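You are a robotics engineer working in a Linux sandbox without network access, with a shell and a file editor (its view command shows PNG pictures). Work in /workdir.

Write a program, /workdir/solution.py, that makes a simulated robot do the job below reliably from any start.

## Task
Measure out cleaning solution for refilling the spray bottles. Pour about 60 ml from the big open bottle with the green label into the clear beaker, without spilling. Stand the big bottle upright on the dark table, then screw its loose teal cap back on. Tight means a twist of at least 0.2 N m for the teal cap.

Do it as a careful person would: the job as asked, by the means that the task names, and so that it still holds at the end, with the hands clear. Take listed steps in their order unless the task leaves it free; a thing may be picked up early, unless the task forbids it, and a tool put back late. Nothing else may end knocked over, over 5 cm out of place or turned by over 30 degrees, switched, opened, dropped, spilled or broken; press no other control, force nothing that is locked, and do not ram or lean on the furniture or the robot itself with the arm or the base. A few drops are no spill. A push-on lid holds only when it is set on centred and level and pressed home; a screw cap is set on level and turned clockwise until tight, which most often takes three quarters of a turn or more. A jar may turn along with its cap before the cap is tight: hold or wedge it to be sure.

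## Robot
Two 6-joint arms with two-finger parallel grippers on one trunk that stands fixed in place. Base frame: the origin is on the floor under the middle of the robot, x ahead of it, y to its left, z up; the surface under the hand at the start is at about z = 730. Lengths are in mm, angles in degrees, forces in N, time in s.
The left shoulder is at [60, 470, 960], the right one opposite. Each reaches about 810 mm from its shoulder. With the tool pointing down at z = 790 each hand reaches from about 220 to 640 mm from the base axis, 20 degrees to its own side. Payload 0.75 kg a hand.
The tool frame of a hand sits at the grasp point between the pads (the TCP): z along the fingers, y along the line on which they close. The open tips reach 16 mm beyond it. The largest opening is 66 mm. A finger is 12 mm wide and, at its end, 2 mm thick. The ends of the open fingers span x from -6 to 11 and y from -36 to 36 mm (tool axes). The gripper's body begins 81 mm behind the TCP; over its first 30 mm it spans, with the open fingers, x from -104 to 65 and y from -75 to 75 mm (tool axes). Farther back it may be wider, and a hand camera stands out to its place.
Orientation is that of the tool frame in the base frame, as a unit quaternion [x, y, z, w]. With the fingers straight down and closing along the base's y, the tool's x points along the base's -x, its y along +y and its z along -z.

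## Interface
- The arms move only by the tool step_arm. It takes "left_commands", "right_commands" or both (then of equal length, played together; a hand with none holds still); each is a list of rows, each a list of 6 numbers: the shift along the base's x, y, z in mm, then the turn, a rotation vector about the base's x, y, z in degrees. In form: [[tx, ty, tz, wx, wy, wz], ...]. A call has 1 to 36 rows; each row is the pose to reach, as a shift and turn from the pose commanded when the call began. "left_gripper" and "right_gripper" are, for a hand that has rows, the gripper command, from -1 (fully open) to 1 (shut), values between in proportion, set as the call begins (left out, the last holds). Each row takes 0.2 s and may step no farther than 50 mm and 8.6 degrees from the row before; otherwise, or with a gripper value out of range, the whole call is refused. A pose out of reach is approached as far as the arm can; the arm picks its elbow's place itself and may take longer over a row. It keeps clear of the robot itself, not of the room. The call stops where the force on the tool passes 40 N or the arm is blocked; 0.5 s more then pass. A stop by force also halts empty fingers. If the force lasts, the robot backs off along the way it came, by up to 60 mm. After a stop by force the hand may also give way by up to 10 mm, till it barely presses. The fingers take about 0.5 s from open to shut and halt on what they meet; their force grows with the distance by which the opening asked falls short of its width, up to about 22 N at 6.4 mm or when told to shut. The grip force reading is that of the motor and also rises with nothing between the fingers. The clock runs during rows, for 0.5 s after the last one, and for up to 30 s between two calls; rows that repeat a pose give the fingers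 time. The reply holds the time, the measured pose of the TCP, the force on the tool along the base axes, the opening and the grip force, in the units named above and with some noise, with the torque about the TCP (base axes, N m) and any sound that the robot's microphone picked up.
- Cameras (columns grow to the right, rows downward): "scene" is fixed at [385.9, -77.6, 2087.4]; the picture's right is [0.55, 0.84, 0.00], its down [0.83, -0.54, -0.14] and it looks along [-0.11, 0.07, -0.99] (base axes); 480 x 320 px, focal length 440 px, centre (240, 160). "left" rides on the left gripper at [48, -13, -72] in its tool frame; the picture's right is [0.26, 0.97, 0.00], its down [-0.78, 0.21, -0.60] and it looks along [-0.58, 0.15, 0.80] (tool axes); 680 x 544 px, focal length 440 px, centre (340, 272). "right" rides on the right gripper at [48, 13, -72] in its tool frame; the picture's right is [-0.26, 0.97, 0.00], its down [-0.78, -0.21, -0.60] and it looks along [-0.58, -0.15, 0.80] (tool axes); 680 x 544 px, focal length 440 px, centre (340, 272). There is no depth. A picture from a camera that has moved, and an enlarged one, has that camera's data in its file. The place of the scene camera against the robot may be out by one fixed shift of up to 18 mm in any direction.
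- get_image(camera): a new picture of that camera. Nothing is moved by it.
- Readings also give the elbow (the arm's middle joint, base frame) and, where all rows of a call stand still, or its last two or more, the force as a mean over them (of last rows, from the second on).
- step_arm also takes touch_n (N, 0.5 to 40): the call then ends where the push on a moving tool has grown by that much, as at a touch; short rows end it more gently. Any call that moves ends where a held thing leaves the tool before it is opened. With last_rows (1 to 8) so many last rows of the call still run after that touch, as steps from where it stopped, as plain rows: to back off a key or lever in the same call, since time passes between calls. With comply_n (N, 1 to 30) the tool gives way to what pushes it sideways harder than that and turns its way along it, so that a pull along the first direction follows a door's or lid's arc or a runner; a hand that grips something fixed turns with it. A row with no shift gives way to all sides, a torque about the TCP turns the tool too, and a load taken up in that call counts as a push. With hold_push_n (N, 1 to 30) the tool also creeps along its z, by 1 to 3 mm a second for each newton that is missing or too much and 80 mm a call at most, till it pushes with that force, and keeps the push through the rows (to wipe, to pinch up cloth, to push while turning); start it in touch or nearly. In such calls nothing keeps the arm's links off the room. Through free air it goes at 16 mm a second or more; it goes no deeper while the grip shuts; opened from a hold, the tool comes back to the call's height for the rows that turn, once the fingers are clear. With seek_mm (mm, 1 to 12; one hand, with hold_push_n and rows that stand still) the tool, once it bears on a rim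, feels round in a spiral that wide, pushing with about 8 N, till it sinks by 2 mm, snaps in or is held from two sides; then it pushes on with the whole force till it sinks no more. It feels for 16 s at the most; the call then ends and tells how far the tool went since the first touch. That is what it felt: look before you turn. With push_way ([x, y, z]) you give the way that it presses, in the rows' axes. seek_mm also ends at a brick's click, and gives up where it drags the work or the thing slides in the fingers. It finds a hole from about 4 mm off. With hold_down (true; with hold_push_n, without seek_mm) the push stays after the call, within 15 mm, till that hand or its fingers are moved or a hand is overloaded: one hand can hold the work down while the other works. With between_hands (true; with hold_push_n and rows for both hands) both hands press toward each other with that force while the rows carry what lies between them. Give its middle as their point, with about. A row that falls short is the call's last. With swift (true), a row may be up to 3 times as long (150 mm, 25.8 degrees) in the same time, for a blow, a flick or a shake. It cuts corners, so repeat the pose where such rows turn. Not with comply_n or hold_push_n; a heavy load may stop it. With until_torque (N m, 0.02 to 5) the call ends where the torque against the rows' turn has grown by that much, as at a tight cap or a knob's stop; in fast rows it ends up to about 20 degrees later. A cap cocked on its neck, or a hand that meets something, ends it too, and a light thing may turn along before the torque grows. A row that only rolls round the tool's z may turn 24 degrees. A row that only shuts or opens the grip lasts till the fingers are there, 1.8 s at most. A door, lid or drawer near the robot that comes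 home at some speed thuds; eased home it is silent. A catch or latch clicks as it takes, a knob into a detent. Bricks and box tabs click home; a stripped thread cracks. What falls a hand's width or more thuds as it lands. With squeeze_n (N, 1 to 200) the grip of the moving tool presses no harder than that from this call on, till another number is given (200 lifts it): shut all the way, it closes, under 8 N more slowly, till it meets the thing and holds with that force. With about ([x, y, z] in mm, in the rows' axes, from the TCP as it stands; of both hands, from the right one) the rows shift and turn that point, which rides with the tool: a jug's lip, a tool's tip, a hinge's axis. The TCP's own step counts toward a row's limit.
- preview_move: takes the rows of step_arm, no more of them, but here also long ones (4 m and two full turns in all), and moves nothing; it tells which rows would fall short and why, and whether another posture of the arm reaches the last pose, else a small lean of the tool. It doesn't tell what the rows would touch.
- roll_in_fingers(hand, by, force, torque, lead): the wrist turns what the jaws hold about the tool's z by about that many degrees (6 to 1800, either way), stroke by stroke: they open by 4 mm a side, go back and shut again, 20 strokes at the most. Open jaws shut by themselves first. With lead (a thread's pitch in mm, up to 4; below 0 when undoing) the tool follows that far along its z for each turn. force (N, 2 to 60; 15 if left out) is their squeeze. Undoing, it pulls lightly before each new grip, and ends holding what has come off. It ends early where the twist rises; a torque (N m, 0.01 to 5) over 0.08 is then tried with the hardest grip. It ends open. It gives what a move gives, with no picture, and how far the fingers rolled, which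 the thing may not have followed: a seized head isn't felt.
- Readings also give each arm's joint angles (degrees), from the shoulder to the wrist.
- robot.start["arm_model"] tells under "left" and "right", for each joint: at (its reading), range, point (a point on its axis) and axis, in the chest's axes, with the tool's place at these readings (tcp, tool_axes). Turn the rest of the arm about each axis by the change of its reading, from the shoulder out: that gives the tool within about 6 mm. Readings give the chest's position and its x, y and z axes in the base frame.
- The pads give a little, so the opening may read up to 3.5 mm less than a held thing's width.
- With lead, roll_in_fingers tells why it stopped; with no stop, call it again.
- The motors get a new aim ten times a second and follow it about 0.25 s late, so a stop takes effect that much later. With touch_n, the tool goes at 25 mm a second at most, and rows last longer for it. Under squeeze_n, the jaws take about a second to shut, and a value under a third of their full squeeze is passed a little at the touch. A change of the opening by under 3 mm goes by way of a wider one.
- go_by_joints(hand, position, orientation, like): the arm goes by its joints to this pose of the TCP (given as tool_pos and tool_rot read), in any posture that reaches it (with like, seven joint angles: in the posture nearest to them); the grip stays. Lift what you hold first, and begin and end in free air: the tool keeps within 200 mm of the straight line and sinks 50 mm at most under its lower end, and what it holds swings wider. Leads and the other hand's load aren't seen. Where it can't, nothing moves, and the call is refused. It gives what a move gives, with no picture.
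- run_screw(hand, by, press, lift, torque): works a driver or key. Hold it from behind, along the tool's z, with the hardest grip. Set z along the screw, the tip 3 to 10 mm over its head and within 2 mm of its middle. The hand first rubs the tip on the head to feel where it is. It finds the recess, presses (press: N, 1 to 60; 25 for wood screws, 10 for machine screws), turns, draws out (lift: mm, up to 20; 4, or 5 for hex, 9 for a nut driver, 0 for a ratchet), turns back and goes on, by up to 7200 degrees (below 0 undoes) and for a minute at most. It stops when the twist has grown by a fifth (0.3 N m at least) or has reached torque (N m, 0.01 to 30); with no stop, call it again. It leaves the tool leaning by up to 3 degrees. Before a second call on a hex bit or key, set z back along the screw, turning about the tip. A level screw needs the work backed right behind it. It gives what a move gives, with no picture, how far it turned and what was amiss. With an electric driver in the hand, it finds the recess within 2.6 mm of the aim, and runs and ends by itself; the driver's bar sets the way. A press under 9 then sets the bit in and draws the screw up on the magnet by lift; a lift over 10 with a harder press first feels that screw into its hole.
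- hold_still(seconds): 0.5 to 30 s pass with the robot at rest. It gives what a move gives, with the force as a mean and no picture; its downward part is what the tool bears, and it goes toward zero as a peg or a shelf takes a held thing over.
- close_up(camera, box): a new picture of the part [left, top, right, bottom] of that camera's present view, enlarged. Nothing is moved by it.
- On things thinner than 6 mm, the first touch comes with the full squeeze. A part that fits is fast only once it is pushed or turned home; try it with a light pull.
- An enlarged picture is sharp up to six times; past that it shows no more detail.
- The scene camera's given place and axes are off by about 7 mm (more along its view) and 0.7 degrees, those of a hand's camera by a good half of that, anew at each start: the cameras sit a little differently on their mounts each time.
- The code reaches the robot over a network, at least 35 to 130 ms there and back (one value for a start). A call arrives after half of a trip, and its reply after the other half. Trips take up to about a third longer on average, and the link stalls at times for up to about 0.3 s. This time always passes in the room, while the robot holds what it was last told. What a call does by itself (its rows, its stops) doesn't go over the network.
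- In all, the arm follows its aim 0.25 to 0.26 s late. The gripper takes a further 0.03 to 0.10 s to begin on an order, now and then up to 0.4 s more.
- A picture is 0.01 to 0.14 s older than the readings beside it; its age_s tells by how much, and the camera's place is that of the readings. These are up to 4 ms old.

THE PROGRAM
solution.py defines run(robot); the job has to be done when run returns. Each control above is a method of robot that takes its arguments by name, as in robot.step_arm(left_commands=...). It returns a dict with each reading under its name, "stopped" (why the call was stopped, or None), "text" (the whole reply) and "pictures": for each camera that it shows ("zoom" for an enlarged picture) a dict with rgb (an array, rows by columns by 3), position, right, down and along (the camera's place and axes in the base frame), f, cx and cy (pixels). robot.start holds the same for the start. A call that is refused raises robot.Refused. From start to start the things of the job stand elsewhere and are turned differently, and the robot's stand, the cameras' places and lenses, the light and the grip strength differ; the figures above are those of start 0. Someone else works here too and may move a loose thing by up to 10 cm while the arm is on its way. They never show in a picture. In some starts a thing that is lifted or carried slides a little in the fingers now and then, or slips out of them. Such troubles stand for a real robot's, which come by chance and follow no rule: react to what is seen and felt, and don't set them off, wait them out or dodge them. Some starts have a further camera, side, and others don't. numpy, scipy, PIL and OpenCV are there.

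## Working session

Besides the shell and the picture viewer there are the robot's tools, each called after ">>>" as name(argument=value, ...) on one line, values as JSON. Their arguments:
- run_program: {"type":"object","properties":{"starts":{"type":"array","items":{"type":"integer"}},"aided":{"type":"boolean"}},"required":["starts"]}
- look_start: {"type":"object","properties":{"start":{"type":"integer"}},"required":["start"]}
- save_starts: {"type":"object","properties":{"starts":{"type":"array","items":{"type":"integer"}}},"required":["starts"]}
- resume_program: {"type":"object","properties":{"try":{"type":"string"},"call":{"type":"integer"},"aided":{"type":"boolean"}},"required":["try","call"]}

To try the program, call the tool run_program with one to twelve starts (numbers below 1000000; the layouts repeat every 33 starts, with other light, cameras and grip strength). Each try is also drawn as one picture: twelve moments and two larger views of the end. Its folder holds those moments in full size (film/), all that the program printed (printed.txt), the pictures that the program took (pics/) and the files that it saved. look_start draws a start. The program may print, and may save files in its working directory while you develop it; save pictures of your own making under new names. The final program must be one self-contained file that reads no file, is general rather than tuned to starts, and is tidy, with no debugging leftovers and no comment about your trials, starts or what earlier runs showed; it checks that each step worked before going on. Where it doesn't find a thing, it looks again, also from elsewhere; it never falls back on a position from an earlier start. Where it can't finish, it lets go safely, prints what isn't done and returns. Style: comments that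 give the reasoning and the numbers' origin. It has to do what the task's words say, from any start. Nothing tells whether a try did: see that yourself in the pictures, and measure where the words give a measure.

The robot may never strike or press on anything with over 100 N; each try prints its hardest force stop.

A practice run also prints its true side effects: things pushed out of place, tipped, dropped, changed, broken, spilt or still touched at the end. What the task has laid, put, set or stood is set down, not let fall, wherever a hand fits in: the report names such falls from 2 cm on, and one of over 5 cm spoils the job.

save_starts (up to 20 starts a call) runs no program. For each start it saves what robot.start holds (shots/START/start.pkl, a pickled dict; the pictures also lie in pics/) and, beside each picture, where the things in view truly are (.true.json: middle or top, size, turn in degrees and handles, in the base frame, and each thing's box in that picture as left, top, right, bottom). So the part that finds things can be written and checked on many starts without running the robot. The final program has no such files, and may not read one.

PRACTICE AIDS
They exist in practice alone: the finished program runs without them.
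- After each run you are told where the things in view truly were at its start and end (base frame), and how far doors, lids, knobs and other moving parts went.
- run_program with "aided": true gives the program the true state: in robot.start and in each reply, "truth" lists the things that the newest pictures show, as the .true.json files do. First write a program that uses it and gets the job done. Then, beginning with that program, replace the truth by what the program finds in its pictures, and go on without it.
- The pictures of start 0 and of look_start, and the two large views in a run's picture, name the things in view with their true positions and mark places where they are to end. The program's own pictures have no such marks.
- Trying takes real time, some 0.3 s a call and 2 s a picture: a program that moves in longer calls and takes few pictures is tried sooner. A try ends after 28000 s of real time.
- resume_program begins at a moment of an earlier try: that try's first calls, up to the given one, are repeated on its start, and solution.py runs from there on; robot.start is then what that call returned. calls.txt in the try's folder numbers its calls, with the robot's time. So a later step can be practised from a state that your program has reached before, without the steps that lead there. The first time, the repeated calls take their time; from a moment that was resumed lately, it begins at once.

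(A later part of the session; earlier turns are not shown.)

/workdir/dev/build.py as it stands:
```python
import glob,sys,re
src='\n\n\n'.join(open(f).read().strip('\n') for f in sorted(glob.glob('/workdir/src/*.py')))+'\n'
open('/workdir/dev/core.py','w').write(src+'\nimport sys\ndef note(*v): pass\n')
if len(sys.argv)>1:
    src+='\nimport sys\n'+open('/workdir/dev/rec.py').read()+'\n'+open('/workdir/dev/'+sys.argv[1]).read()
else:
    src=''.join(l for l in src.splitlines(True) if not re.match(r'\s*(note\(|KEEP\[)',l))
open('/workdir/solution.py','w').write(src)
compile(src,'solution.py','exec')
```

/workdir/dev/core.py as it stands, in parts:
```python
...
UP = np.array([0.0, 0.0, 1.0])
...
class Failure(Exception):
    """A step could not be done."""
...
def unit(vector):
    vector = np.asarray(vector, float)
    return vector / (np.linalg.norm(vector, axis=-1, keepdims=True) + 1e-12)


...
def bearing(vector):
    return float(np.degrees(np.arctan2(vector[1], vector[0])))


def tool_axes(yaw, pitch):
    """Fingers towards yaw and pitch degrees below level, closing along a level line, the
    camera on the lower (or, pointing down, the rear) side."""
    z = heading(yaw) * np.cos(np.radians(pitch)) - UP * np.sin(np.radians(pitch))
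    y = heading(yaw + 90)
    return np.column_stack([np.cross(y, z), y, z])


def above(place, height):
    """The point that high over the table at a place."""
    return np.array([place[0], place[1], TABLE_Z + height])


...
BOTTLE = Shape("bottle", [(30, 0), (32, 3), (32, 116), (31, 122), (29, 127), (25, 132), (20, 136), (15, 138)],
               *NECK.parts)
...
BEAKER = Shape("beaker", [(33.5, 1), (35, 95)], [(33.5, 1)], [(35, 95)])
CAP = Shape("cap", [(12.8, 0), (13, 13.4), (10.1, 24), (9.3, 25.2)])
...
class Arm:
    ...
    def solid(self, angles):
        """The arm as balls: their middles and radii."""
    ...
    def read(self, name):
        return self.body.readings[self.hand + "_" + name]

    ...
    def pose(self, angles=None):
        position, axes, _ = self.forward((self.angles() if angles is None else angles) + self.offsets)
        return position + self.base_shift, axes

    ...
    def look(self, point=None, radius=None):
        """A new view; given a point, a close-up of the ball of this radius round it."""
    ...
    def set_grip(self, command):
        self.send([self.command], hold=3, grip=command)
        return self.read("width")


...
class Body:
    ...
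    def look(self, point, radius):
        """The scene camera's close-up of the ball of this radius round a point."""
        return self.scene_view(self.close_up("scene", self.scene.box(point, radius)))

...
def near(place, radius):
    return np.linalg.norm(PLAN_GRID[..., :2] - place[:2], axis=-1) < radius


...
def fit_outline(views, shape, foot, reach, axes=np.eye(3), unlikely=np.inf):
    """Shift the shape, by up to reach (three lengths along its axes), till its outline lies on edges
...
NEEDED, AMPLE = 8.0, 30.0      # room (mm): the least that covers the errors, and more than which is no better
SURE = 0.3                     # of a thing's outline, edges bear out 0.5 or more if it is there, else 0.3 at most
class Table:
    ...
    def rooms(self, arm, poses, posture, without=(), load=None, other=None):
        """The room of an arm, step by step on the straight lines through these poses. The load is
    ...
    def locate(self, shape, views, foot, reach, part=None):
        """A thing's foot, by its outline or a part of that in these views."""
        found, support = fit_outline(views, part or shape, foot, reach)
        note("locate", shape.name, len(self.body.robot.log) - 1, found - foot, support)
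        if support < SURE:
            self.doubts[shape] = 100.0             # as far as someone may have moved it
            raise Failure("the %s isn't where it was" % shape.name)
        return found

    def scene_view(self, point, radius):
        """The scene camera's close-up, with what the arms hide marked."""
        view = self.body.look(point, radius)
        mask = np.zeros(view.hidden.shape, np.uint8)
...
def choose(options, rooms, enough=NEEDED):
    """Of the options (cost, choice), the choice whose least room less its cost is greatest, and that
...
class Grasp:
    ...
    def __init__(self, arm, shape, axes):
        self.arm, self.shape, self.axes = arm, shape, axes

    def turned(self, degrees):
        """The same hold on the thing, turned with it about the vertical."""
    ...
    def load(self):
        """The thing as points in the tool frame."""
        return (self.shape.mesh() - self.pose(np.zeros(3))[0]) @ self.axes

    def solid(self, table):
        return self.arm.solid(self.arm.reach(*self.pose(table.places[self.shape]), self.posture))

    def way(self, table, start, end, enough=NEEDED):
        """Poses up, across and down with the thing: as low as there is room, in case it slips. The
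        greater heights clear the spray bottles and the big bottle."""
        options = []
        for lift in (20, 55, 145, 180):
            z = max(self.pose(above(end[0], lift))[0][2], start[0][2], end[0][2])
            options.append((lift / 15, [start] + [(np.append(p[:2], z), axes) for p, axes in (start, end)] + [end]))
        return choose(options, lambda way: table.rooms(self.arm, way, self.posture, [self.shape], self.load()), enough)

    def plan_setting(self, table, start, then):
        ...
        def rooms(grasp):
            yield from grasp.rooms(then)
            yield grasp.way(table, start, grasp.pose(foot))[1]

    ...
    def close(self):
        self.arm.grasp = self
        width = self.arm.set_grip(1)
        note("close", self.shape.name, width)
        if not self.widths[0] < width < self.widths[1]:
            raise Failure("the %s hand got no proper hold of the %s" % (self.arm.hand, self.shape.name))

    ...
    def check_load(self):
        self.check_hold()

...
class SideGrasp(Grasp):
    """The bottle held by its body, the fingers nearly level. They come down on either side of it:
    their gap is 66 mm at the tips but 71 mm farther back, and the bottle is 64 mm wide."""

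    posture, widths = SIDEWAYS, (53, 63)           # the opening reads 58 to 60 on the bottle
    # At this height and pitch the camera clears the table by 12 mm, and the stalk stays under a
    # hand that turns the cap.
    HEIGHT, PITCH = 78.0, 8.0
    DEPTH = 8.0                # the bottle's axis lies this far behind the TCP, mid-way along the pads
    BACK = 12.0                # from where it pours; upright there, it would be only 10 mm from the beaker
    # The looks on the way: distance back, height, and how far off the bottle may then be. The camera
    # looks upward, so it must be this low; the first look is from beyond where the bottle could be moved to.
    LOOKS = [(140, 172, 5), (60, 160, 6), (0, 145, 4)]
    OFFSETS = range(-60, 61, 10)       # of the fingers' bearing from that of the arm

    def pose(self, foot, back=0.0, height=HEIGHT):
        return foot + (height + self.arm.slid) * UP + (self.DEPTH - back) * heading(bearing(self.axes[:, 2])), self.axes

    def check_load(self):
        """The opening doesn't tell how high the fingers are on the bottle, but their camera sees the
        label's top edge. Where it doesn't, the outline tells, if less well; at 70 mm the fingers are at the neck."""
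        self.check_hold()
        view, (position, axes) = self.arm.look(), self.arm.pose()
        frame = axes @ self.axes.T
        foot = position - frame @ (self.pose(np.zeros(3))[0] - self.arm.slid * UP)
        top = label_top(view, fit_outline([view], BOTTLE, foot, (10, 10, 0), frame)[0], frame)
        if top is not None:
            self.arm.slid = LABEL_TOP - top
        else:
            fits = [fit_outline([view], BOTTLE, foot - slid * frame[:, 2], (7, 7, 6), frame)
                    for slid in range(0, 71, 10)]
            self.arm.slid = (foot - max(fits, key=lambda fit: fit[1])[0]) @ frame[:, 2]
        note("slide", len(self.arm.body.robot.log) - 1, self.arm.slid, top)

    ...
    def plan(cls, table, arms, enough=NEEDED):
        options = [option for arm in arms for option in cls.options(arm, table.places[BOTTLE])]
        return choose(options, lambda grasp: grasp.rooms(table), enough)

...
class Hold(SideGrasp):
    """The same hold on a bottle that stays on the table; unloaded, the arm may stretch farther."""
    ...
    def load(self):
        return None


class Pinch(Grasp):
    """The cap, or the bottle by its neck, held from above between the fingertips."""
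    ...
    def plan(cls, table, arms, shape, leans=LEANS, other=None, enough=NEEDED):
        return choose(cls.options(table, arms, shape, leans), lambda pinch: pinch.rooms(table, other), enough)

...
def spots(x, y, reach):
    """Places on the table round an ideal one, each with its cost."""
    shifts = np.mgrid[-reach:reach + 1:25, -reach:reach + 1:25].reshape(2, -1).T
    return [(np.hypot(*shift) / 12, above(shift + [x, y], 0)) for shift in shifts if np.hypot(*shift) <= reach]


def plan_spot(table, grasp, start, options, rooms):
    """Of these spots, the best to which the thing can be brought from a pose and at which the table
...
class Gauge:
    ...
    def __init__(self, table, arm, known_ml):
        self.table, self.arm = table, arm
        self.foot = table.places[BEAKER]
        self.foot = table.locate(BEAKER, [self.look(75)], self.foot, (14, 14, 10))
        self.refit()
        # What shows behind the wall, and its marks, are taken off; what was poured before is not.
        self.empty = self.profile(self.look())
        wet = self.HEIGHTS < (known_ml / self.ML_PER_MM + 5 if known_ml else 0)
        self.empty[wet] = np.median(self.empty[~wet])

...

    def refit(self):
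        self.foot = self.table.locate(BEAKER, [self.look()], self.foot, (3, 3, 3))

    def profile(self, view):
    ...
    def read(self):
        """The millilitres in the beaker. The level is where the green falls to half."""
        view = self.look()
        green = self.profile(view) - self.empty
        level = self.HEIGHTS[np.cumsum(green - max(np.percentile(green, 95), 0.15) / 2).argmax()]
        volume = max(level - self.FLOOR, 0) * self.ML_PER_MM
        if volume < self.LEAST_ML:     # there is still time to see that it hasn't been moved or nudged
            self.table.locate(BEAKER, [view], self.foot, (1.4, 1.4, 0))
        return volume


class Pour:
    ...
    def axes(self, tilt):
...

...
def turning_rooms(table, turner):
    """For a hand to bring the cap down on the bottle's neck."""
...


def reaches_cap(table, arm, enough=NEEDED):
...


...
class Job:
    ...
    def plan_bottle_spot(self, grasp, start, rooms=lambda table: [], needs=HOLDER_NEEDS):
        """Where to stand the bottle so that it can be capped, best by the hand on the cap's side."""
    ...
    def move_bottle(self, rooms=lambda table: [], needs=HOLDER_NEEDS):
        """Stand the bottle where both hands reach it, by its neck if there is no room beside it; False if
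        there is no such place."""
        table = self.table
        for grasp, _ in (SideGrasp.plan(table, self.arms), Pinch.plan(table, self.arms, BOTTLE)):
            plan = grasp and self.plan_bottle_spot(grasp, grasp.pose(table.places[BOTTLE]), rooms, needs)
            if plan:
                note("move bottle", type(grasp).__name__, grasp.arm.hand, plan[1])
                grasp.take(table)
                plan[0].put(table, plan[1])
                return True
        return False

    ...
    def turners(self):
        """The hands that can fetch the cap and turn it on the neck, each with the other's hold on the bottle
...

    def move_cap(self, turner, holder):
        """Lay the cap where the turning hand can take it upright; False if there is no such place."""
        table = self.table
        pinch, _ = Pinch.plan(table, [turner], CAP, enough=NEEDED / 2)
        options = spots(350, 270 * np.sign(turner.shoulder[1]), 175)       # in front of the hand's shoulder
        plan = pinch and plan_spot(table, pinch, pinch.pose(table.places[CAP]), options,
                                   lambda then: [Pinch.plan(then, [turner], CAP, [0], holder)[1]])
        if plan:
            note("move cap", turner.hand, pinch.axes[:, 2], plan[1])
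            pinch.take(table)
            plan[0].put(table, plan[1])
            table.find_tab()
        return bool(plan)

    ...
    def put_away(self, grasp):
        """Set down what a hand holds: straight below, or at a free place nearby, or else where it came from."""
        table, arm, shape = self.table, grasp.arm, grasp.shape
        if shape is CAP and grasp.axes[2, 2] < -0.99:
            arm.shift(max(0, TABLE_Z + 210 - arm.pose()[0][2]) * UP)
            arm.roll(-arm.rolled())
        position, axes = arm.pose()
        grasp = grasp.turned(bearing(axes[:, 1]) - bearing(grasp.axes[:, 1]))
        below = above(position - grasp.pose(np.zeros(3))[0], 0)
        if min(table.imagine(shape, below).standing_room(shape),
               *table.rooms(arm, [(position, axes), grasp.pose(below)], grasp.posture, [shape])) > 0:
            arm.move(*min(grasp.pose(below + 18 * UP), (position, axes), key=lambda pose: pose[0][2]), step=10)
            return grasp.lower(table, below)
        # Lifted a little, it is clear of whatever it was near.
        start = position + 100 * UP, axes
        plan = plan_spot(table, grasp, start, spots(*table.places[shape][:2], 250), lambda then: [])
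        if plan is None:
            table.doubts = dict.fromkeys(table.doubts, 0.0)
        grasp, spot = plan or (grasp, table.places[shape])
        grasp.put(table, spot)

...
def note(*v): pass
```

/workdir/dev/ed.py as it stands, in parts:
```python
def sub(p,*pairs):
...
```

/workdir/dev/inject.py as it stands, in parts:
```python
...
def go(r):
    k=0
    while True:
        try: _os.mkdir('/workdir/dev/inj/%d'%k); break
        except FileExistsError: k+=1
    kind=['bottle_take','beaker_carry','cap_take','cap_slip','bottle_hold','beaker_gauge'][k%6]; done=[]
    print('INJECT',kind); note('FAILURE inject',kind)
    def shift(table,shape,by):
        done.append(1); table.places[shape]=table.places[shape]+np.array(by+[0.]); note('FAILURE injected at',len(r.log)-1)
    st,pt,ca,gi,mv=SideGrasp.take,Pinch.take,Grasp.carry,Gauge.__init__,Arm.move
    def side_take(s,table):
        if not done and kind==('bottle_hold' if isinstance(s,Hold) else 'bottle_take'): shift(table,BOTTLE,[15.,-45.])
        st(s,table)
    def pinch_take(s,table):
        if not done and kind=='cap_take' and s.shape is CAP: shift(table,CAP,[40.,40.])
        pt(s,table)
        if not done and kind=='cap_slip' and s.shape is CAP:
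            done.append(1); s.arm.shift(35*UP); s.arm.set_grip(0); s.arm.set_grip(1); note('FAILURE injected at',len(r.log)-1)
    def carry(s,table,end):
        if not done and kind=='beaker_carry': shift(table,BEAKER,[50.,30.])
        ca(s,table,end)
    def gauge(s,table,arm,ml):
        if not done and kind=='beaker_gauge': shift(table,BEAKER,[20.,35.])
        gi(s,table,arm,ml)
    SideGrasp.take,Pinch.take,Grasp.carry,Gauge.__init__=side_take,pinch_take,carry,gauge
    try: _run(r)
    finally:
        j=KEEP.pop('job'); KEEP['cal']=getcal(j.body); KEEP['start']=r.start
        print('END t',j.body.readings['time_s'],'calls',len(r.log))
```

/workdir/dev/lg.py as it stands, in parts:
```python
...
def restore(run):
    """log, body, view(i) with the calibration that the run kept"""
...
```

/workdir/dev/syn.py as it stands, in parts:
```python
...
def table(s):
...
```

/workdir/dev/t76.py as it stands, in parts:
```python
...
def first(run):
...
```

```bash
cd /workdir; cat dev/syn.py; cat > dev/t505.py <<'EOF'
import sys; sys.path.insert(0,'dev')
sys.argv=['x','048_start505']
from t76 import *
T=first('048_start505'); b=T.body
job=Job.__new__(Job); job.body=b; job.arms=list(b.arms.values()); job.table=T
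for place in ([280,-170],[279.6,-170.2],[281,-168],[280,-145]):
    T.places[BOTTLE]=above(place,0)
    print(place,[(a.hand,round(min(turning_rooms(T,a)),1),reaches_cap(T,a),reaches_cap(T,a,4),Hold.plan(T,[a.other],0)[1]) for a in job.arms])
    for turner,hold in job.turners():
        holder=hold and hold.solid(T)
        print('  upright',Pinch.plan(T,[turner],CAP,[0],holder)[1],'any',(lambda p:(p[0] and p[0].axes[:,2].round(2),p[1]))(Pinch.plan(T,[turner],CAP,enough=4)))
        pinch,_=Pinch.plan(T,[turner],CAP,enough=4)
        if pinch: print('  spot',plan_spot(T,pinch,pinch.pose(T.places[CAP]),spots(350,270*np.sign(turner.shoulder[1]),175),lambda then:[Pinch.plan(then,[turner],CAP,[0],holder)[1]]))
EOF
python3 dev/t505.py; sed -n 120,128p runs/048_start505/notes.txt;  sed -n 150,156p runs/048_start505/notes.txt
```

```text
# synthetic tables from the truth of the saved starts
import json,glob,pickle,time,sys
from core import *
import core
np.set_printoptions(suppress=True,linewidth=200,precision=1)
def table(s):
    th={}
    for f in glob.glob(f'/workdir/shots/{s}/pics/*.true.json'):
        for t in json.load(open(f))['things']: th[t['name']]=t
    class R: start=pickle.load(open(f'/workdir/shots/{s}/start.pkl','rb'))
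    b=Body(R); T=Table.__new__(Table); T.body=b; T.doubts={}
    P=lambda n: above(th[n]['centre'],0)
    rot=turn([0,0,th['dark table']['yaw']-180]); ex,ey=rot[:,0],rot[:,1]
    if 'teal cap' in th: C=P('teal cap'); W=C+112*ex-155*ey
    else: W=P('white spray head'); C=W-112*ex+155*ey
    if s==26: C=np.array([400,-370,730.])
    T.places={BOTTLE:P('solution bottle'),CAP:C,BEAKER:P('lab beaker')}; T.tab=bearing(ey)
    tall=np.zeros(PLAN_SHAPE,bool)
    for p in (W,W+70*ex-26*ey,W+127*ex-18*ey): tall|=near(p,28)
    low=tall.copy()
    for n,t in th.items():
        if 'spray' in n: tall|=near(t['centre'],28)
        elif n not in('solution bottle','teal cap','lab beaker','dark table') and 'lid' not in n and 'centre' in t and 'size' in t and t['centre'][2]>730: low|=near(t['centre'],max(t['size'][:2])*0.6)
    d=(PLAN_GRID-np.array(th['dark table']['top']))@rot
    T.to_edge=distances(~((abs(d[...,0])<443)&(abs(d[...,1])<613)&(PLAN_GRID[...,0]>PLATE_X)))
    T.clutter=[(TALL,distances(tall)),(LOW,distances(low|tall))]
    return T
def lean(p): return None if p is None else (p.arm.hand[0],round(bearing(p.axes[:,1])-90),round(np.degrees(np.arccos(-p.axes[2,2]))))
def off(g,p): return round((bearing(g.axes[:,2])-bearing(p-g.arm.shoulder)+180)%360-180)
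def qq(g,pose): return g.arm.solve(*pose,g.posture)[[3,4,5]].round().astype(int).tolist()
def report(s,T):
    j=Job.__new__(Job); j.body=T.body; j.arms=list(T.body.arms.values()); j.table=T; out=[]; t0=time.time()
    def take(g,t): out.append(f'take {g.shape.name[:3]} {type(g).__name__[0]}{g.arm.hand[0]}{qq(g,g.pose(t.places[g.shape]))[0]}')
    def put(g,t,foot): t.places[g.shape]=foot; out.append(f'put {foot[0]:.0f},{foot[1]:.0f} e{qq(g,g.pose(foot))[0]}')
    core.SideGrasp.take=core.Pinch.take=take; core.Grasp.put=put; core.Table.find_tab=lambda t:None
    try:
        if len(sys.argv)>2:
            for a in j.arms:
                g,r=SideGrasp.plan(T,[a]); K=T.places[BEAKER]
                if g:
                    p,r2=Pour.plan(T,a,g.pose(T.places[BOTTLE])); out.append(f'[{a.hand[0]} g{round(r)} e{qq(g,g.pose(T.places[BOTTLE]))[0]} p{p and (round(r2),p.sense,qq(p.grasp,p.pose(K))[0])}]')
        g,p,room=j.plan_pour(T)
        if not p:
            j.move_bottle(lambda then:[j.plan_pour(then)[2]]); g,p,room=j.plan_pour(T)
        K=T.places[BEAKER]; st=j.plan_bottle_spot(p.grasp,p.upright(K)); g.take(T)
        out.append(f'POUR {p.arm.hand[0]} room {room:.0f} s{p.sense} off {off(p.grasp,K)} q{qq(p.grasp,p.pose(K))}'); st[0].put(T,st[1])
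        pinch,hold=j.prepare_capping()
        hold.take(T) if hold else out.append('FREE')
        pinch.take(T)
    except Exception as e: out.append('FAIL '+repr(e))
    print(s,'; '.join(out),'%.0fs'%(time.time()-t0),flush=True)
if __name__=='__main__':
  for s in (range(int(sys.argv[1]),33,2) if sys.argv[1] in '01' else eval(sys.argv[1])): report(s,table(s))
[280, -170] [('left', -inf, False, False, np.float64(24.47683183340459)), ('right', np.float64(50.9), True, True, np.float64(3.990523898616601))]
  upright -inf any (array([-0.1,  0.4, -0.9]), np.float64(6.080262834113199))
  spot None
[279.6, -170.2] [('left', -inf, False, False, np.float64(24.11602744543373)), ('right', np.float64(51.0), True, True, np.float64(3.673525766862241))]
  upright -inf any (array([-0.1,  0.4, -0.9]), np.float64(6.524645009854673))
  spot None
[281, -168] [('left', -inf, False, False, np.float64(25.548847060275193)), ('right', np.float64(50.4), True, True, np.float64(4.691439813470396))]
  upright -inf any (array([-0.1,  0.4, -0.9]), np.float64(4.486787476335969))
  spot None
[280, -145] [('left', -inf, False, False, np.float64(22.536436460247913)), ('right', np.float64(46.0), True, True, np.float64(5.342625077621278))]
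  upright -inf any (array([ 0. ,  0.4, -0.9]), np.float64(16.565567626226944))
  spot (<core.Pinch object at 0x7fb5cf470350>, array([ 350., -270.,  730.]))
seen beaker 1.0 75.7
locate beaker 278 [-0.44 -0.74  0.  ] 0.62
slide 280 -0.5 67.5
put [0.17 1.27 1.51]
seen bottle 1.0 98.3
locate bottle 294 [-0.49 -0.74  0.  ] 0.86
move bottle SideGrasp right [ 280. -170.  730.]
seen bottle 1.0 97.84
locate bottle 296 [0. 0. 0.] 0.87
locate beaker 314 [-0.15  0.    0.  ] 0.62
slide 316 0.0 67.0
put [-0.13  0.28  2.92]
seen bottle 1.0 98.3
locate bottle 329 [-0.86 -2.72  0.  ] 0.86
move bottle SideGrasp right [ 280. -170.  730.]
seen bottle 1.0 97.5
```

```bash
cd /workdir; python3 - <<'EOF'
import sys; sys.path.insert(0,'dev')
from ed import *
sub('60_table.py','''        if support < SURE:
            self.doubts[shape] = 100.0             # as far as someone may have moved it
            raise Failure("the %s isn't where it was" % shape.name)
        return found
''','''        if support < SURE:
            self.miss(shape)
        return found

    def miss(self, shape):
        self.doubts[shape] = 100.0                 # as far as someone may have moved it
        raise Failure("the %s isn't where it was" % shape.name)
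''')
sub('80_pour.py','''        self.foot = table.locate(BEAKER, [self.look(75)], self.foot, (14, 14, 10))
''','''        self.foot = self.locate(self.look(75), (14, 14, 10))
''','''    def refit(self):
        self.foot = self.table.locate(BEAKER, [self.look()], self.foot, (3, 3, 3))
''','''    def locate(self, view, reach):
        """From the side, edges bear out over 0.6 of the beaker's outline, but up to 0.5 if it stands some
        centimetres nearer or farther. Its place agrees with the scene camera's to about 5 mm."""
        foot, support = fit_outline([view], BEAKER, self.foot, reach)
        note("locate", BEAKER.name, len(self.arm.body.robot.log) - 1, foot - self.foot, support)
        if support < 0.52 or np.linalg.norm((foot - self.table.places[BEAKER])[:2]) > 12:
            self.table.miss(BEAKER)
        return foot

    def refit(self):
        self.foot = self.locate(self.look(), (3, 3, 3))
''','''            self.table.locate(BEAKER, [view], self.foot, (1.4, 1.4, 0))
''','''            self.locate(view, (1.4, 1.4, 0))
''')
sub('70_grasps.py','''        options = []
        for lift in (20, 55, 145, 180):
''','''        def rooms(way):
            rising, onward = (table.rooms(self.arm, poses, self.posture, [self.shape], self.load())
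                              for poses in (way[:2], way[1:]))
            yield from onward
            yield max(min(rising), NEEDED)         # however tight the start is, straight up leads out of it

        options = []
        for lift in (20, 55, 145, 180):
''','''        return choose(options, lambda way: table.rooms(self.arm, way, self.posture, [self.shape], self.load()), enough)
''','''        return choose(options, rooms, enough)
''','''        self.arm, self.shape, self.axes = arm, shape, axes
''','''        self.arm, self.shape, self.axes = arm, shape, axes
        self.width = None          # the opening at which the fingers met the thing
''','''        width = self.arm.set_grip(1)
        note("close", self.shape.name, width)
        if not self.widths[0] < width < self.widths[1]:
''','''        self.width = self.arm.set_grip(1)
        note("close", self.shape.name, self.width)
        if not self.widths[0] < self.width < self.widths[1]:
''','''        foot = position - frame @ (self.pose(np.zeros(3))[0] - self.arm.slid * UP)
''','''        # The opening falls as the bottle creeps towards the fingers' roots, where they lie farther apart.
        deeper = (self.arm.grasp.width - self.arm.read("width")) / self.SPLAY
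        foot = position - frame @ (self.pose(np.zeros(3), -deeper * (deeper < 30))[0] - self.arm.slid * UP)
''','''    BACK = 12.0  ''','''    SPLAY = 0.206              # by which their gap grows with each millimetre back (measured)
    BACK = 12.0  ''')
sub('90_job.py','''        # Lifted a little, it is clear of whatever it was near.
        start = position + 100 * UP, axes
        plan = plan_spot(table, grasp, start, spots(''','''        plan = plan_spot(table, grasp, (position, axes), spots(''',
'''        table = self.table
        for grasp, _ in (SideGrasp.plan(table, self.arms), Pinch.plan(table, self.arms, BOTTLE)):
            plan = grasp and self.plan_bottle_spot(grasp, grasp.pose(table.places[BOTTLE]), rooms, needs)
''','''        table, foot = self.table, self.table.places[BOTTLE]

        def elsewhere(then):
            return rooms(then) if np.linalg.norm(then.places[BOTTLE] - foot) > 15 else [-np.inf]

        for grasp, _ in (SideGrasp.plan(table, self.arms), Pinch.plan(table, self.arms, BOTTLE)):
            plan = grasp and self.plan_bottle_spot(grasp, grasp.pose(foot), elsewhere, needs)
''','''        pinch, _ = Pinch.plan(table, [turner], CAP, enough=NEEDED / 2)
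''','''        pinch = Pinch.plan(table, [turner], CAP)[0] or Pinch.plan(table, [turner], CAP, enough=NEEDED / 2)[0]
''')
EOF
python3 dev/build.py full.py
cat > dev/chk.py <<'EOF'
# re-run check_load offline on a run's pictures
import sys,re,glob; sys.path.insert(0,'dev')
import lg,core,numpy as np
from core import *
for run in sys.argv[1:]:
    L,b,view=lg.restore(run); out=[]; w0=None
    for l in open(glob.glob(f'runs/{run}*')[0]+'/notes.txt'):
        w=l.split()
        if l.startswith('close bottle'): w0=float(w[2]); out.append('||')
        if w[0]=='slide':
            i=int(w[1]); v=view(i); a=b.arms[L[i][1]['camera']]; p,A=a.pose()
            g=SideGrasp(a,BOTTLE,tool_axes(bearing(A[:,2]),8)); g.width=w0; a.grasp=g; a.look=lambda: v
            g.check_load(); out.append(f"{(w0-a.read('width'))/.206:.0f}:{float(w[2]):.0f}>{a.slid:.0f}")
    print(run,' '.join(out))
EOF
python3 dev/chk.py 048_start503 048_start501 041_start224 040_start223 037_start173 037_start175 037_start169
```

```text
Traceback (most recent call last):
  File "/workdir/dev/chk.py", line 13, in <module>
    g.check_load(); out.append(f"{(w0-a.read('width'))/.206:.0f}:{float(w[2]):.0f}>{a.slid:.0f}")
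    ~~~~~~~~~~~~^^
  File "/workdir/dev/core.py", line 1267, in check_load
    note("slide", len(self.arm.body.robot.log) - 1, self.arm.slid, top)
                      ^^^^^^^^^^^^^^^^^^^^^^^
AttributeError: type object 'R' has no attribute 'log'
```

```bash
cd /workdir; python3 dev/t505.py; (timeout 550 python3 dev/syn.py 0 > /tmp/s0.txt &) ; timeout 550 python3 dev/syn.py 1 > /tmp/s1.txt; sleep 15; cat /tmp/s0.txt /tmp/s1.txt | sort -n | sed 's/take bot/tb/g; s/take cap/tc/g; s/ off [-0-9]* q\[[^]]*\]//'
```

```text
[280, -170] [('left', -inf, False, False, np.float64(24.47683183340459)), ('right', np.float64(50.9), True, True, np.float64(3.990523898616601))]
  upright -inf any (array([-0.1,  0.4, -0.9]), np.float64(6.080262834113199))
  spot (<core.Pinch object at 0x7f1e82f7a7b0>, array([ 350., -270.,  730.]))
[279.6, -170.2] [('left', -inf, False, False, np.float64(24.11602744543373)), ('right', np.float64(51.0), True, True, np.float64(3.673525766862241))]
  upright -inf any (array([-0.1,  0.4, -0.9]), np.float64(6.524645009854673))
  spot (<core.Pinch object at 0x7f1e82f7b1c0>, array([ 350., -270.,  730.]))
[281, -168] [('left', -inf, False, False, np.float64(25.548847060275193)), ('right', np.float64(50.4), True, True, np.float64(4.691439813470396))]
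  upright -inf any (array([-0.1,  0.4, -0.9]), np.float64(4.486787476335969))
  spot (<core.Pinch object at 0x7f1e82f79400>, array([ 350., -270.,  730.]))
[280, -145] [('left', -inf, False, False, np.float64(22.536436460247913)), ('right', np.float64(46.0), True, True, np.float64(5.342625077621278))]
  upright -inf any (array([ 0. ,  0.4, -0.9]), np.float64(16.565567626226944))
  spot (<core.Pinch object at 0x7f1e82f79320>, array([ 350., -270.,  730.]))
0 tb Pr103; put 305,-45 e77; tb Sl104; POUR l room 23 s1; put 330,-45 e105; tb Hl102; tc Pr122 17s
1 tb Sr116; POUR r room 17 s-1; put 380,-70 e120; tb Hl93; tc Pr116 2s
2 tb Sr108; POUR r room 18 s-1; put 330,-45 e122; tc Pr114; put 300,-245 e106; tb Hl104; tc Pr125 7s
3 tb Sl86; POUR l room 15 s-1; put 280,-145 e82; tc Pr72; put 350,-270 e129; tb Hl80; tc Pr120 67s
4 tb Sl80; POUR l room 17 s1; put 330,-45 e105; tb Hl105; tc Pr122 4s
5 tb Sl86; POUR l room 23 s1; put 330,-70 e99; tb Hl97; tc Pr110 11s
6 tb Sr125; POUR r room 15 s-1; put 355,-95 e128; tc Pr115; put 300,-220 e101; tb Hl91; tc Pr121 16s
7 tb Sl89; POUR l room 22 s1; put 280,-20 e111; tb Hl108; tc Pr115 6s
8 tb Sr94; put 255,5 e107; tb Sl102; POUR l room 25 s1; put 255,5 e110; tb Hl102; tc Pr73 42s
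9 tb Sr107; POUR r room 22 s-1; put 330,-70 e123; tb Hl97; tc Pr110 13s
10 tb Sr131; POUR r room 17 s-1; put 280,-195 e139; tc Pr116; put 350,-295 e130; tb Hl68; tc Pr123 25s
11 tb Sr94; put 330,-95 e124; tb Sl90; POUR l room 25 s1; put 330,-70 e99; tb Hl97; tc Pr97 16s
12 tb Sr86; POUR r room 18 s-1; put 280,-20 e117; tb Hl107; tc Pr91 6s
13 tb Sr106; put 330,-70 e122; tb Sl96; POUR l room 20 s1; put 330,-70 e99; tb Hl97; tc Pr80 34s
14 tb Sl89; POUR l room 8 s1; put 255,-145 e80; tc Pr78; put 375,-270 e123; tb Hl70; tc Pr115 18s
15 tb Sl111; POUR l room 22 s1; put 355,145 e105; tc Pl73; put 425,320 e106; tb Hr77; tc Pl110 39s
16 tb Pr95; put 305,-70 e94; tb Sl99; POUR l room 25 s1; put 330,-70 e99; tb Hl98; tc Pr118 14s
17 tb Sl90; POUR l room 25 s1; put 305,-45 e103; tb Hl103; tc Pr107 6s
18 tb Sr99; POUR r room 12 s-1; put 330,-70 e121; tb Hl97; tc Pr109 11s
19 tb Sr114; POUR r room 22 s-1; put 305,-70 e124; tb Hl98; tc Pr96 5s
20 tb Sr103; POUR r room 25 s-1; put 330,-70 e123; tb Hl98; tc Pr110 11s
21 tb Sr114; POUR r room 25 s-1; put 355,-70 e124; tb Hl80; tc Pr122 4s
22 tb Sl102; POUR l room 25 s1; put 305,-45 e103; tb Hl103; tc Pr102 8s
23 tb Sl90; POUR l room 17 s1; put 330,-70 e99; tb Hl97; tc Pr91 7s
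24 tb Sr131; POUR r room 10 s-1; put 330,-70 e123; tb Hl97; tc Pr114 11s
25 tb Sl91; POUR l room 22 s1; put 330,-70 e99; tc Pr81; put 350,-270 e127; tb Hl97; tc Pr120 16s
26 tb Sr131; POUR r room 25 s-1; put 305,-145 e130; tb Hl82; tc Pr119 11s
27 tb Sr91; POUR r room 16 s-1; put 305,-70 e124; tc Pr84; put 350,-270 e140; tb Hl98; tc Pr120 20s
28 tb Sr107; POUR r room 25 s-1; put 280,-70 e121; tc Pr116; put 325,-270 e137; tb Hl101; tc Pr125 7s
29 tb Sr99; put 380,-70 e119; tb Sl93; POUR l room 25 s1; put 380,-70 e92; tb Hl93; tc Pr115 9s
30 tb Sl102; POUR l room 11 s-1; put 305,-20 e97; tc Pr82; put 350,-270 e132; tb Hl108; tc Pr120 12s
31 tb Sr123; POUR r room 25 s-1; put 280,-20 e117; tb Hl111; tc Pr117 4s
32 tb Sl83; POUR l room 19 s1; put 330,-70 e100; tb Hl97; tc Pr122 4s
```

```bash
cd /workdir; sed -i 's/L,b,view=lg.restore(run); out=/L,b,view=lg.restore(run); b.robot.log=[]; out=/' dev/chk.py; python3 dev/chk.py 048_start503 048_start501 041_start224 040_start223 037_start173 037_start175 037_start169 038_start200 039_start215
```

```text
048_start503 || 0:-4>-4 0:-4>-4 0:-4>-4 2:-0>-0 2:-1>-0 2:-1>-0 3:-1>-0 || 0:0>0 0:-0>-0 0:0>-0 0:1>-0 0:0>0 0:0>0 4:2>2 4:2>2 4:2>2 8:4>4 13:6>9 13:5>11 16:8>8 16:8>15 19:0>13 19:4>12 19:5>10 19:-2>12 19:-4>12 19:-2>12 ||
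048_start501 || 0:-2>-2 0:-2>-3 0:-2>-2 0:-3>-2 0:-3>-3 7:5>5 7:6>5 10:8>8 10:8>8 ||
041_start224 || 0:-2>-2 -2:27>27 || 0:-0>-0 0:-0>-0 0:-0>-0 0:-1>-1 0:-1>-1 0:-2>-2 0:-2>-2 0:-1>-2 0:-2>-1 0:-0>-0 0:-1>-1 0:-1>-1 ||
040_start223 || 0:-2>-2 0:-1>-1 2:0>0 2:0>0 2:0>0 || 0:0>0 2:2>5 || 0:-4>-4 0:-4>-4 0:-2>-2 0:-4>-4 0:-3>-3 0:-1>-2 0:-2>-2 0:-3>-3 0:-2>-2 0:-2>-2 -2:-2>-2 -2:-2>-2 -2:-2>-2 -2:-2>-2 -2:-2>-2 -2:-2>-2 -2:-2>-2 -2:-1>-1 -2:-2>-1 2:2>2 ||Traceback (most recent call last):
  File "/workdir/dev/chk.py", line 13, in <module>
    g.check_load(); out.append(f"{(w0-a.read('width'))/.206:.0f}:{float(w[2]):.0f}>{a.slid:.0f}")
                                                                  ~~~~~^^^^^^
ValueError: could not convert string to float: '[-1.17'
```

```bash
cd /workdir; python3 - <<'EOF'
s=open('dev/inject.py').read()
s=s.replace("kind=['bottle_take','beaker_carry','cap_take','cap_slip','bottle_hold','beaker_gauge'][k%6]","kind=['beaker_gauge','beaker_aim','beaker_carry','beaker_aim'][k%4]")
s=s.replace("        gi(s,table,arm,ml)\n","""        gi(s,table,arm,ml)
        if not done and kind=='beaker_aim':
            by=list(18*unit((s.foot-arm.pose()[0])*[1,1,0])[:2]*(1 if k%4==1 else -1)); shift(table,BEAKER,by); s.foot=s.foot+np.array(by+[0.])
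""")
open('dev/inject.py','w').write(s)
EOF
rm -rf dev/inj; mkdir dev/inj; python3 dev/build.py inject.py
```

```text
(no output)
```

>>> run_program(starts=[500,506,507,508])

```text
start 500: the program ran to its end; ended at 540 s after 460 calls; force stops 0; side effects: none; picture: runs/049_start500/film.png
truly, at the start (base frame, mm): solution bottle middle [455.0, -46.0, 808.0], turned 141.0 degrees; lab beaker middle [488.0, 111.0, 777.0], turned 78.0 degrees; dark table top [650.0, 92.0, 730.0], turned -180.0 degrees; flip lid of the solution bottle middle [400.0, -274.0, 750.0], turned to -0.0 degrees (shut 0.0, open 150.0); teal cap middle [400.0, -274.0, 740.0], turned -180.0 degrees; blue spray button middle [520.0, 450.0, 837.0], slid to -0.0 (shut 0.0, open 5.0); blue spray head middle [520.0, 450.0, 805.0], turned 0.0 degrees; white spray head middle [512.0, -429.0, 807.0], turned 70.0 degrees
truly, at the end (base frame, mm): solution bottle middle [333.0, -67.0, 808.0], turned 112.0 degrees; lab beaker middle [488.0, 111.0, 777.0], turned 78.0 degrees; dark table top [650.0, 92.0, 730.0], turned -180.0 degrees; white spray button middle [512.0, -429.0, 839.0], slid to -0.0 (shut 0.0, open 5.0); blue spray button middle [520.0, 450.0, 837.0], slid to -0.0 (shut 0.0, open 5.0); white spray head middle [512.0, -429.0, 807.0], turned 70.0 degrees; blue spray head middle [520.0, 450.0, 805.0], turned 0.0 degrees; pink spray button middle [583.0, -456.0, 837.0], slid to -0.0 (shut 0.0, open 5.0); white-topped spray bottle middle [512.0, -429.0, 777.0], turned 70.0 degrees; pink spray head middle [583.0, -456.0, 805.0], turned -140.0 degrees; blue-topped spray bottle middle [520.0, 450.0, 776.0], turned 0.0 degrees; dip tube of the white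 head middle [511.0, -425.0, 756.0], turned to -0.1 degrees (shut -32.0, open 32.0); green spray button middle [630.0, 470.0, 839.0], slid to -0.0 (shut 0.0, open 5.0); purple spray button middle [639.0, -447.0, 837.0], slid to -0.0 (shut 0.0, open 5.0); pink-topped spray bottle middle [583.0, -456.0, 776.0], turned -140.0 degrees; green spray head middle [630.0, 470.0, 807.0], turned -120.0 degrees
truly, parts that move: flip lid of the solution bottle turns from 0 (shut) to 150 (open) degrees: -0 at the start, -0 to -0 on the way, -0 at the end; blue spray button slides from 0 (shut) to 5 (open) mm: -0 at the start, -0 to -0 on the way, -0 at the end; green spray button slides from 0 (shut) to 5 (open) mm: -0 at the start, -0 to -0 on the way, -0 at the end; pink spray button slides from 0 (shut) to 5 (open) mm: -0 at the start, -0 to -0 on the way, -0 at the end; dip tube of the white head turns from -32 (shut) to 32 (open) degrees: -0.1 at the start, -0.1 to -0.1 on the way, -0.1 at the end; purple spray button slides from 0 (shut) to 5 (open) mm: -0 at the start, -0 to -0 on the way, -0 at the end; dip tube of the green head turns from -32 (shut) to 32 (open) degrees: -0.1 at the start, -0.1 to -0.1 on the way, -0.1 at the end; dip tube of the pink head turns from -32 (shut) to 32 (open) degrees: -0.1 at the start, -0.1 to -0.1 on the way, -0.1 at the end
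INJECT beaker_carry
Attempt 1: the beaker isn't where it was
Done: 60 ml are in the beaker, and the bottle stands capped.
END t 539.2 calls 461

start 506: the program ran to its end; ended at 823 s after 741 calls; force stops 0; side effects: none; picture: runs/049_start506/film.png
truly, at the start (base frame, mm): solution bottle middle [592.0, -135.0, 808.0], turned 70.0 degrees; lab beaker middle [546.0, 159.0, 777.0], turned 143.0 degrees; dark table top [700.0, 92.0, 730.0], turned 180.0 degrees; flip lid of the solution bottle middle [450.0, -259.0, 750.0], turned to -0.0 degrees (shut 0.0, open 150.0); teal cap middle [450.0, -259.0, 740.0], turned 180.0 degrees; white spray button middle [562.0, -414.0, 839.0], slid to -0.0 (shut 0.0, open 5.0); white spray head middle [562.0, -414.0, 807.0], turned 70.0 degrees; white-topped spray bottle middle [562.0, -414.0, 777.0], turned 70.0 degrees; dip tube of the white head middle [561.0, -410.0, 756.0], turned to -0.1 degrees (shut -32.0, open 32.0); pink spray button middle [633.0, -440.0, 837.0], slid to -0.0 (shut 0.0, open 5.0); pink spray head middle [633.0, -440.0, 805.0], turned -140.0 degrees
truly, at the end (base frame, mm): solution bottle middle [332.0, -66.0, 808.0], turned 129.0 degrees; lab beaker middle [546.0, 159.0, 777.0], turned 143.0 degrees; dark table top [700.0, 92.0, 730.0], turned 180.0 degrees; blue spray button middle [570.0, 450.0, 837.0], slid to -0.0 (shut 0.0, open 5.0); white spray button middle [562.0, -414.0, 839.0], slid to -0.0 (shut 0.0, open 5.0); blue spray head middle [570.0, 450.0, 805.0], turned 0.0 degrees; white spray head middle [562.0, -414.0, 807.0], turned 70.0 degrees; blue-topped spray bottle middle [570.0, 450.0, 776.0], turned 0.0 degrees; pink spray button middle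 [633.0, -440.0, 837.0], slid to -0.0 (shut 0.0, open 5.0); white-topped spray bottle middle [562.0, -414.0, 777.0], turned 70.0 degrees; pink spray head middle [633.0, -440.0, 805.0], turned -140.0 degrees; dip tube of the white head middle [561.0, -410.0, 756.0], turned to -0.1 degrees (shut -32.0, open 32.0)
truly, parts that move: flip lid of the solution bottle turns from 0 (shut) to 150 (open) degrees: -0 at the start, -0 to -0 on the way, -0 at the end; white spray button slides from 0 (shut) to 5 (open) mm: -0 at the start, -0 to -0 on the way, -0 at the end; dip tube of the white head turns from -32 (shut) to 32 (open) degrees: -0.1 at the start, -0.1 to -0.1 on the way, -0.1 at the end; pink spray button slides from 0 (shut) to 5 (open) mm: -0 at the start, -0 to -0 on the way, -0 at the end; blue spray button slides from 0 (shut) to 5 (open) mm: -0 at the start, -0 to -0 on the way, -0 at the end; green spray button slides from 0 (shut) to 5 (open) mm: -0 at the start, -0 to -0 on the way, -0 at the end; dip tube of the green head turns from -32 (shut) to 32 (open) degrees: -0.1 at the start, -0.1 to -0.1 on the way, -0.1 at the end; purple spray button slides from 0 (shut) to 5 (open) mm: -0 at the start, -0 to -0 on the way, -0 at the end
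INJECT beaker_gauge
Attempt 1: the beaker isn't where it was
Attempt 2: the bottle has slid by 72 mm in the fingers
Attempt 3: the bottle has slid by 80 mm in the fingers
Done: 63 ml are in the beaker, and the bottle stands capped.
END t 823.3 calls 742

start 507: the program ran to its end; ended at 690 s after 568 calls; force stops 0; side effects: none; picture: runs/049_start507/film.png
truly, at the start (base frame, mm): solution bottle middle [527.0, -10.0, 808.0], turned -158.0 degrees; lab beaker middle [414.0, 119.0, 777.0], turned -52.0 degrees; dark table top [650.0, 92.0, 730.0], turned 180.0 degrees; flip lid of the solution bottle middle [400.0, -153.0, 750.0], turned to -0.0 degrees (shut 0.0, open 150.0); teal cap middle [400.0, -153.0, 740.0], turned 180.0 degrees; white spray button middle [512.0, -308.0, 839.0], slid to -0.0 (shut 0.0, open 5.0); blue spray button middle [520.0, 450.0, 837.0], slid to -0.0 (shut 0.0, open 5.0); white spray head middle [512.0, -308.0, 807.0], turned 70.0 degrees; blue spray head middle [520.0, 450.0, 805.0], turned 0.0 degrees; blue-topped spray bottle middle [520.0, 450.0, 776.0], turned 0.0 degrees
truly, at the end (base frame, mm): solution bottle middle [284.0, -47.0, 808.0], turned -87.0 degrees; lab beaker middle [414.0, 119.0, 777.0], turned -52.0 degrees; blue spray button middle [520.0, 450.0, 837.0], slid to -0.0 (shut 0.0, open 5.0); blue spray head middle [520.0, 450.0, 805.0], turned 0.0 degrees; white spray button middle [512.0, -308.0, 839.0], slid to -0.0 (shut 0.0, open 5.0); white spray head middle [512.0, -308.0, 807.0], turned 70.0 degrees; blue-topped spray bottle middle [520.0, 450.0, 776.0], turned 0.0 degrees; pink spray button middle [583.0, -334.0, 837.0], slid to -0.0 (shut 0.0, open 5.0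); pink spray head middle [583.0, -334.0, 805.0], turned -140.0 degrees; white-topped spray bottle middle [512.0, -308.0, 777.0], turned 70.0 degrees
truly, parts that move: flip lid of the solution bottle turns from 0 (shut) to 150 (open) degrees: -0 at the start, -0 to -0 on the way, -0 at the end; white spray button slides from 0 (shut) to 5 (open) mm: -0 at the start, -0 to -0 on the way, -0 at the end; blue spray button slides from 0 (shut) to 5 (open) mm: -0 at the start, -0 to -0 on the way, -0 at the end; pink spray button slides from 0 (shut) to 5 (open) mm: -0 at the start, -0 to -0 on the way, -0 at the end; dip tube of the white head turns from -32 (shut) to 32 (open) degrees: -0.1 at the start, -0.1 to -0.1 on the way, -0.1 at the end; dip tube of the green head turns from -32 (shut) to 32 (open) degrees: -0.1 at the start, -0.1 to -0.1 on the way, -0.1 at the end; green spray button slides from 0 (shut) to 5 (open) mm: -0 at the start, -0 to -0 on the way, -0 at the end; purple spray button slides from 0 (shut) to 5 (open) mm: -0 at the start, -0 to -0 on the way, -0 at the end
INJECT beaker_aim
Attempt 1: the bottle has slid by 52 mm in the fingers
Attempt 2: the beaker isn't where it was
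Done: 62 ml are in the beaker, and the bottle stands capped.
END t 689.9 calls 569

start 508: the program ran to its end; ended at 686 s after 552 calls; force stops 0; side effects: none; picture: runs/049_start508/film.png
truly, at the start (base frame, mm): solution bottle middle [577.0, -213.0, 808.0], turned -92.0 degrees; lab beaker middle [607.0, 65.0, 777.0], turned 129.0 degrees; dark table top [600.0, 92.0, 730.0], turned 180.0 degrees; flip lid of the solution bottle middle [480.0, -200.0, 750.0], turned to -0.0 degrees (shut 0.0, open 150.0); teal cap middle [480.0, -200.0, 740.0], turned 180.0 degrees; white spray button middle [592.0, -355.0, 839.0], slid to -0.0 (shut 0.0, open 5.0); white spray head middle [592.0, -355.0, 807.0], turned 70.0 degrees; white-topped spray bottle middle [592.0, -355.0, 777.0], turned 70.0 degrees; dip tube of the white head middle [591.0, -351.0, 756.0], turned to -0.1 degrees (shut -32.0, open 32.0); pink spray button middle [662.0, -381.0, 837.0], slid to -0.0 (shut 0.0, open 5.0); pink spray head middle [662.0, -381.0, 805.0], turned -140.0 degrees; blue spray button middle [470.0, 450.0, 837.0], slid to -0.0 (shut 0.0, open 5.0); pink-topped spray bottle middle [662.0, -381.0, 776.0], turned -140.0 degrees; blue spray head middle [470.0, 450.0, 805.0], turned 0.0 degrees; purple spray button middle [719.0, -373.0, 837.0], slid to -0.0 (shut 0.0, open 5.0); purple spray head middle [719.0, -373.0, 805.0], turned -30.0 degrees
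truly, at the end (base frame, mm): solution bottle middle [335.0, -74.0, 808.0], turned -29.0 degrees; lab beaker middle [607.0, 65.0, 777.0], turned 129.0 degrees; dark table top [600.0, 92.0, 730.0], turned 180.0 degrees; white spray button middle [592.0, -355.0, 839.0], slid to -0.0 (shut 0.0, open 5.0); white spray head middle [592.0, -355.0, 807.0], turned 70.0 degrees; flip lid of the solution bottle middle [335.0, -73.0, 893.0], turned to -0.0 degrees (shut 0.0, open 150.0)
truly, parts that move: flip lid of the solution bottle turns from 0 (shut) to 150 (open) degrees: -0 at the start, -0 to -0 on the way, -0 at the end; white spray button slides from 0 (shut) to 5 (open) mm: -0 at the start, -0 to -0 on the way, -0 at the end; dip tube of the white head turns from -32 (shut) to 32 (open) degrees: -0.1 at the start, -0.1 to -0.1 on the way, -0.1 at the end; pink spray button slides from 0 (shut) to 5 (open) mm: -0 at the start, -0 to -0 on the way, -0 at the end; blue spray button slides from 0 (shut) to 5 (open) mm: -0 at the start, -0 to -0 on the way, -0 at the end; purple spray button slides from 0 (shut) to 5 (open) mm: -0 at the start, -0 to -0 on the way, -0 at the end; green spray button slides from 0 (shut) to 5 (open) mm: -0 at the start, -0 to -0 on the way, -0 at the end; dip tube of the green head turns from -32 (shut) to 32 (open) degrees: -0.1 at the start, -0.1 to -0.1 on the way, -0.1 at the end
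INJECT beaker_aim
Attempt 1: the beaker isn't where it was
Done: 62 ml are in the beaker, and the bottle stands capped.
END t 685.7 calls 553
```

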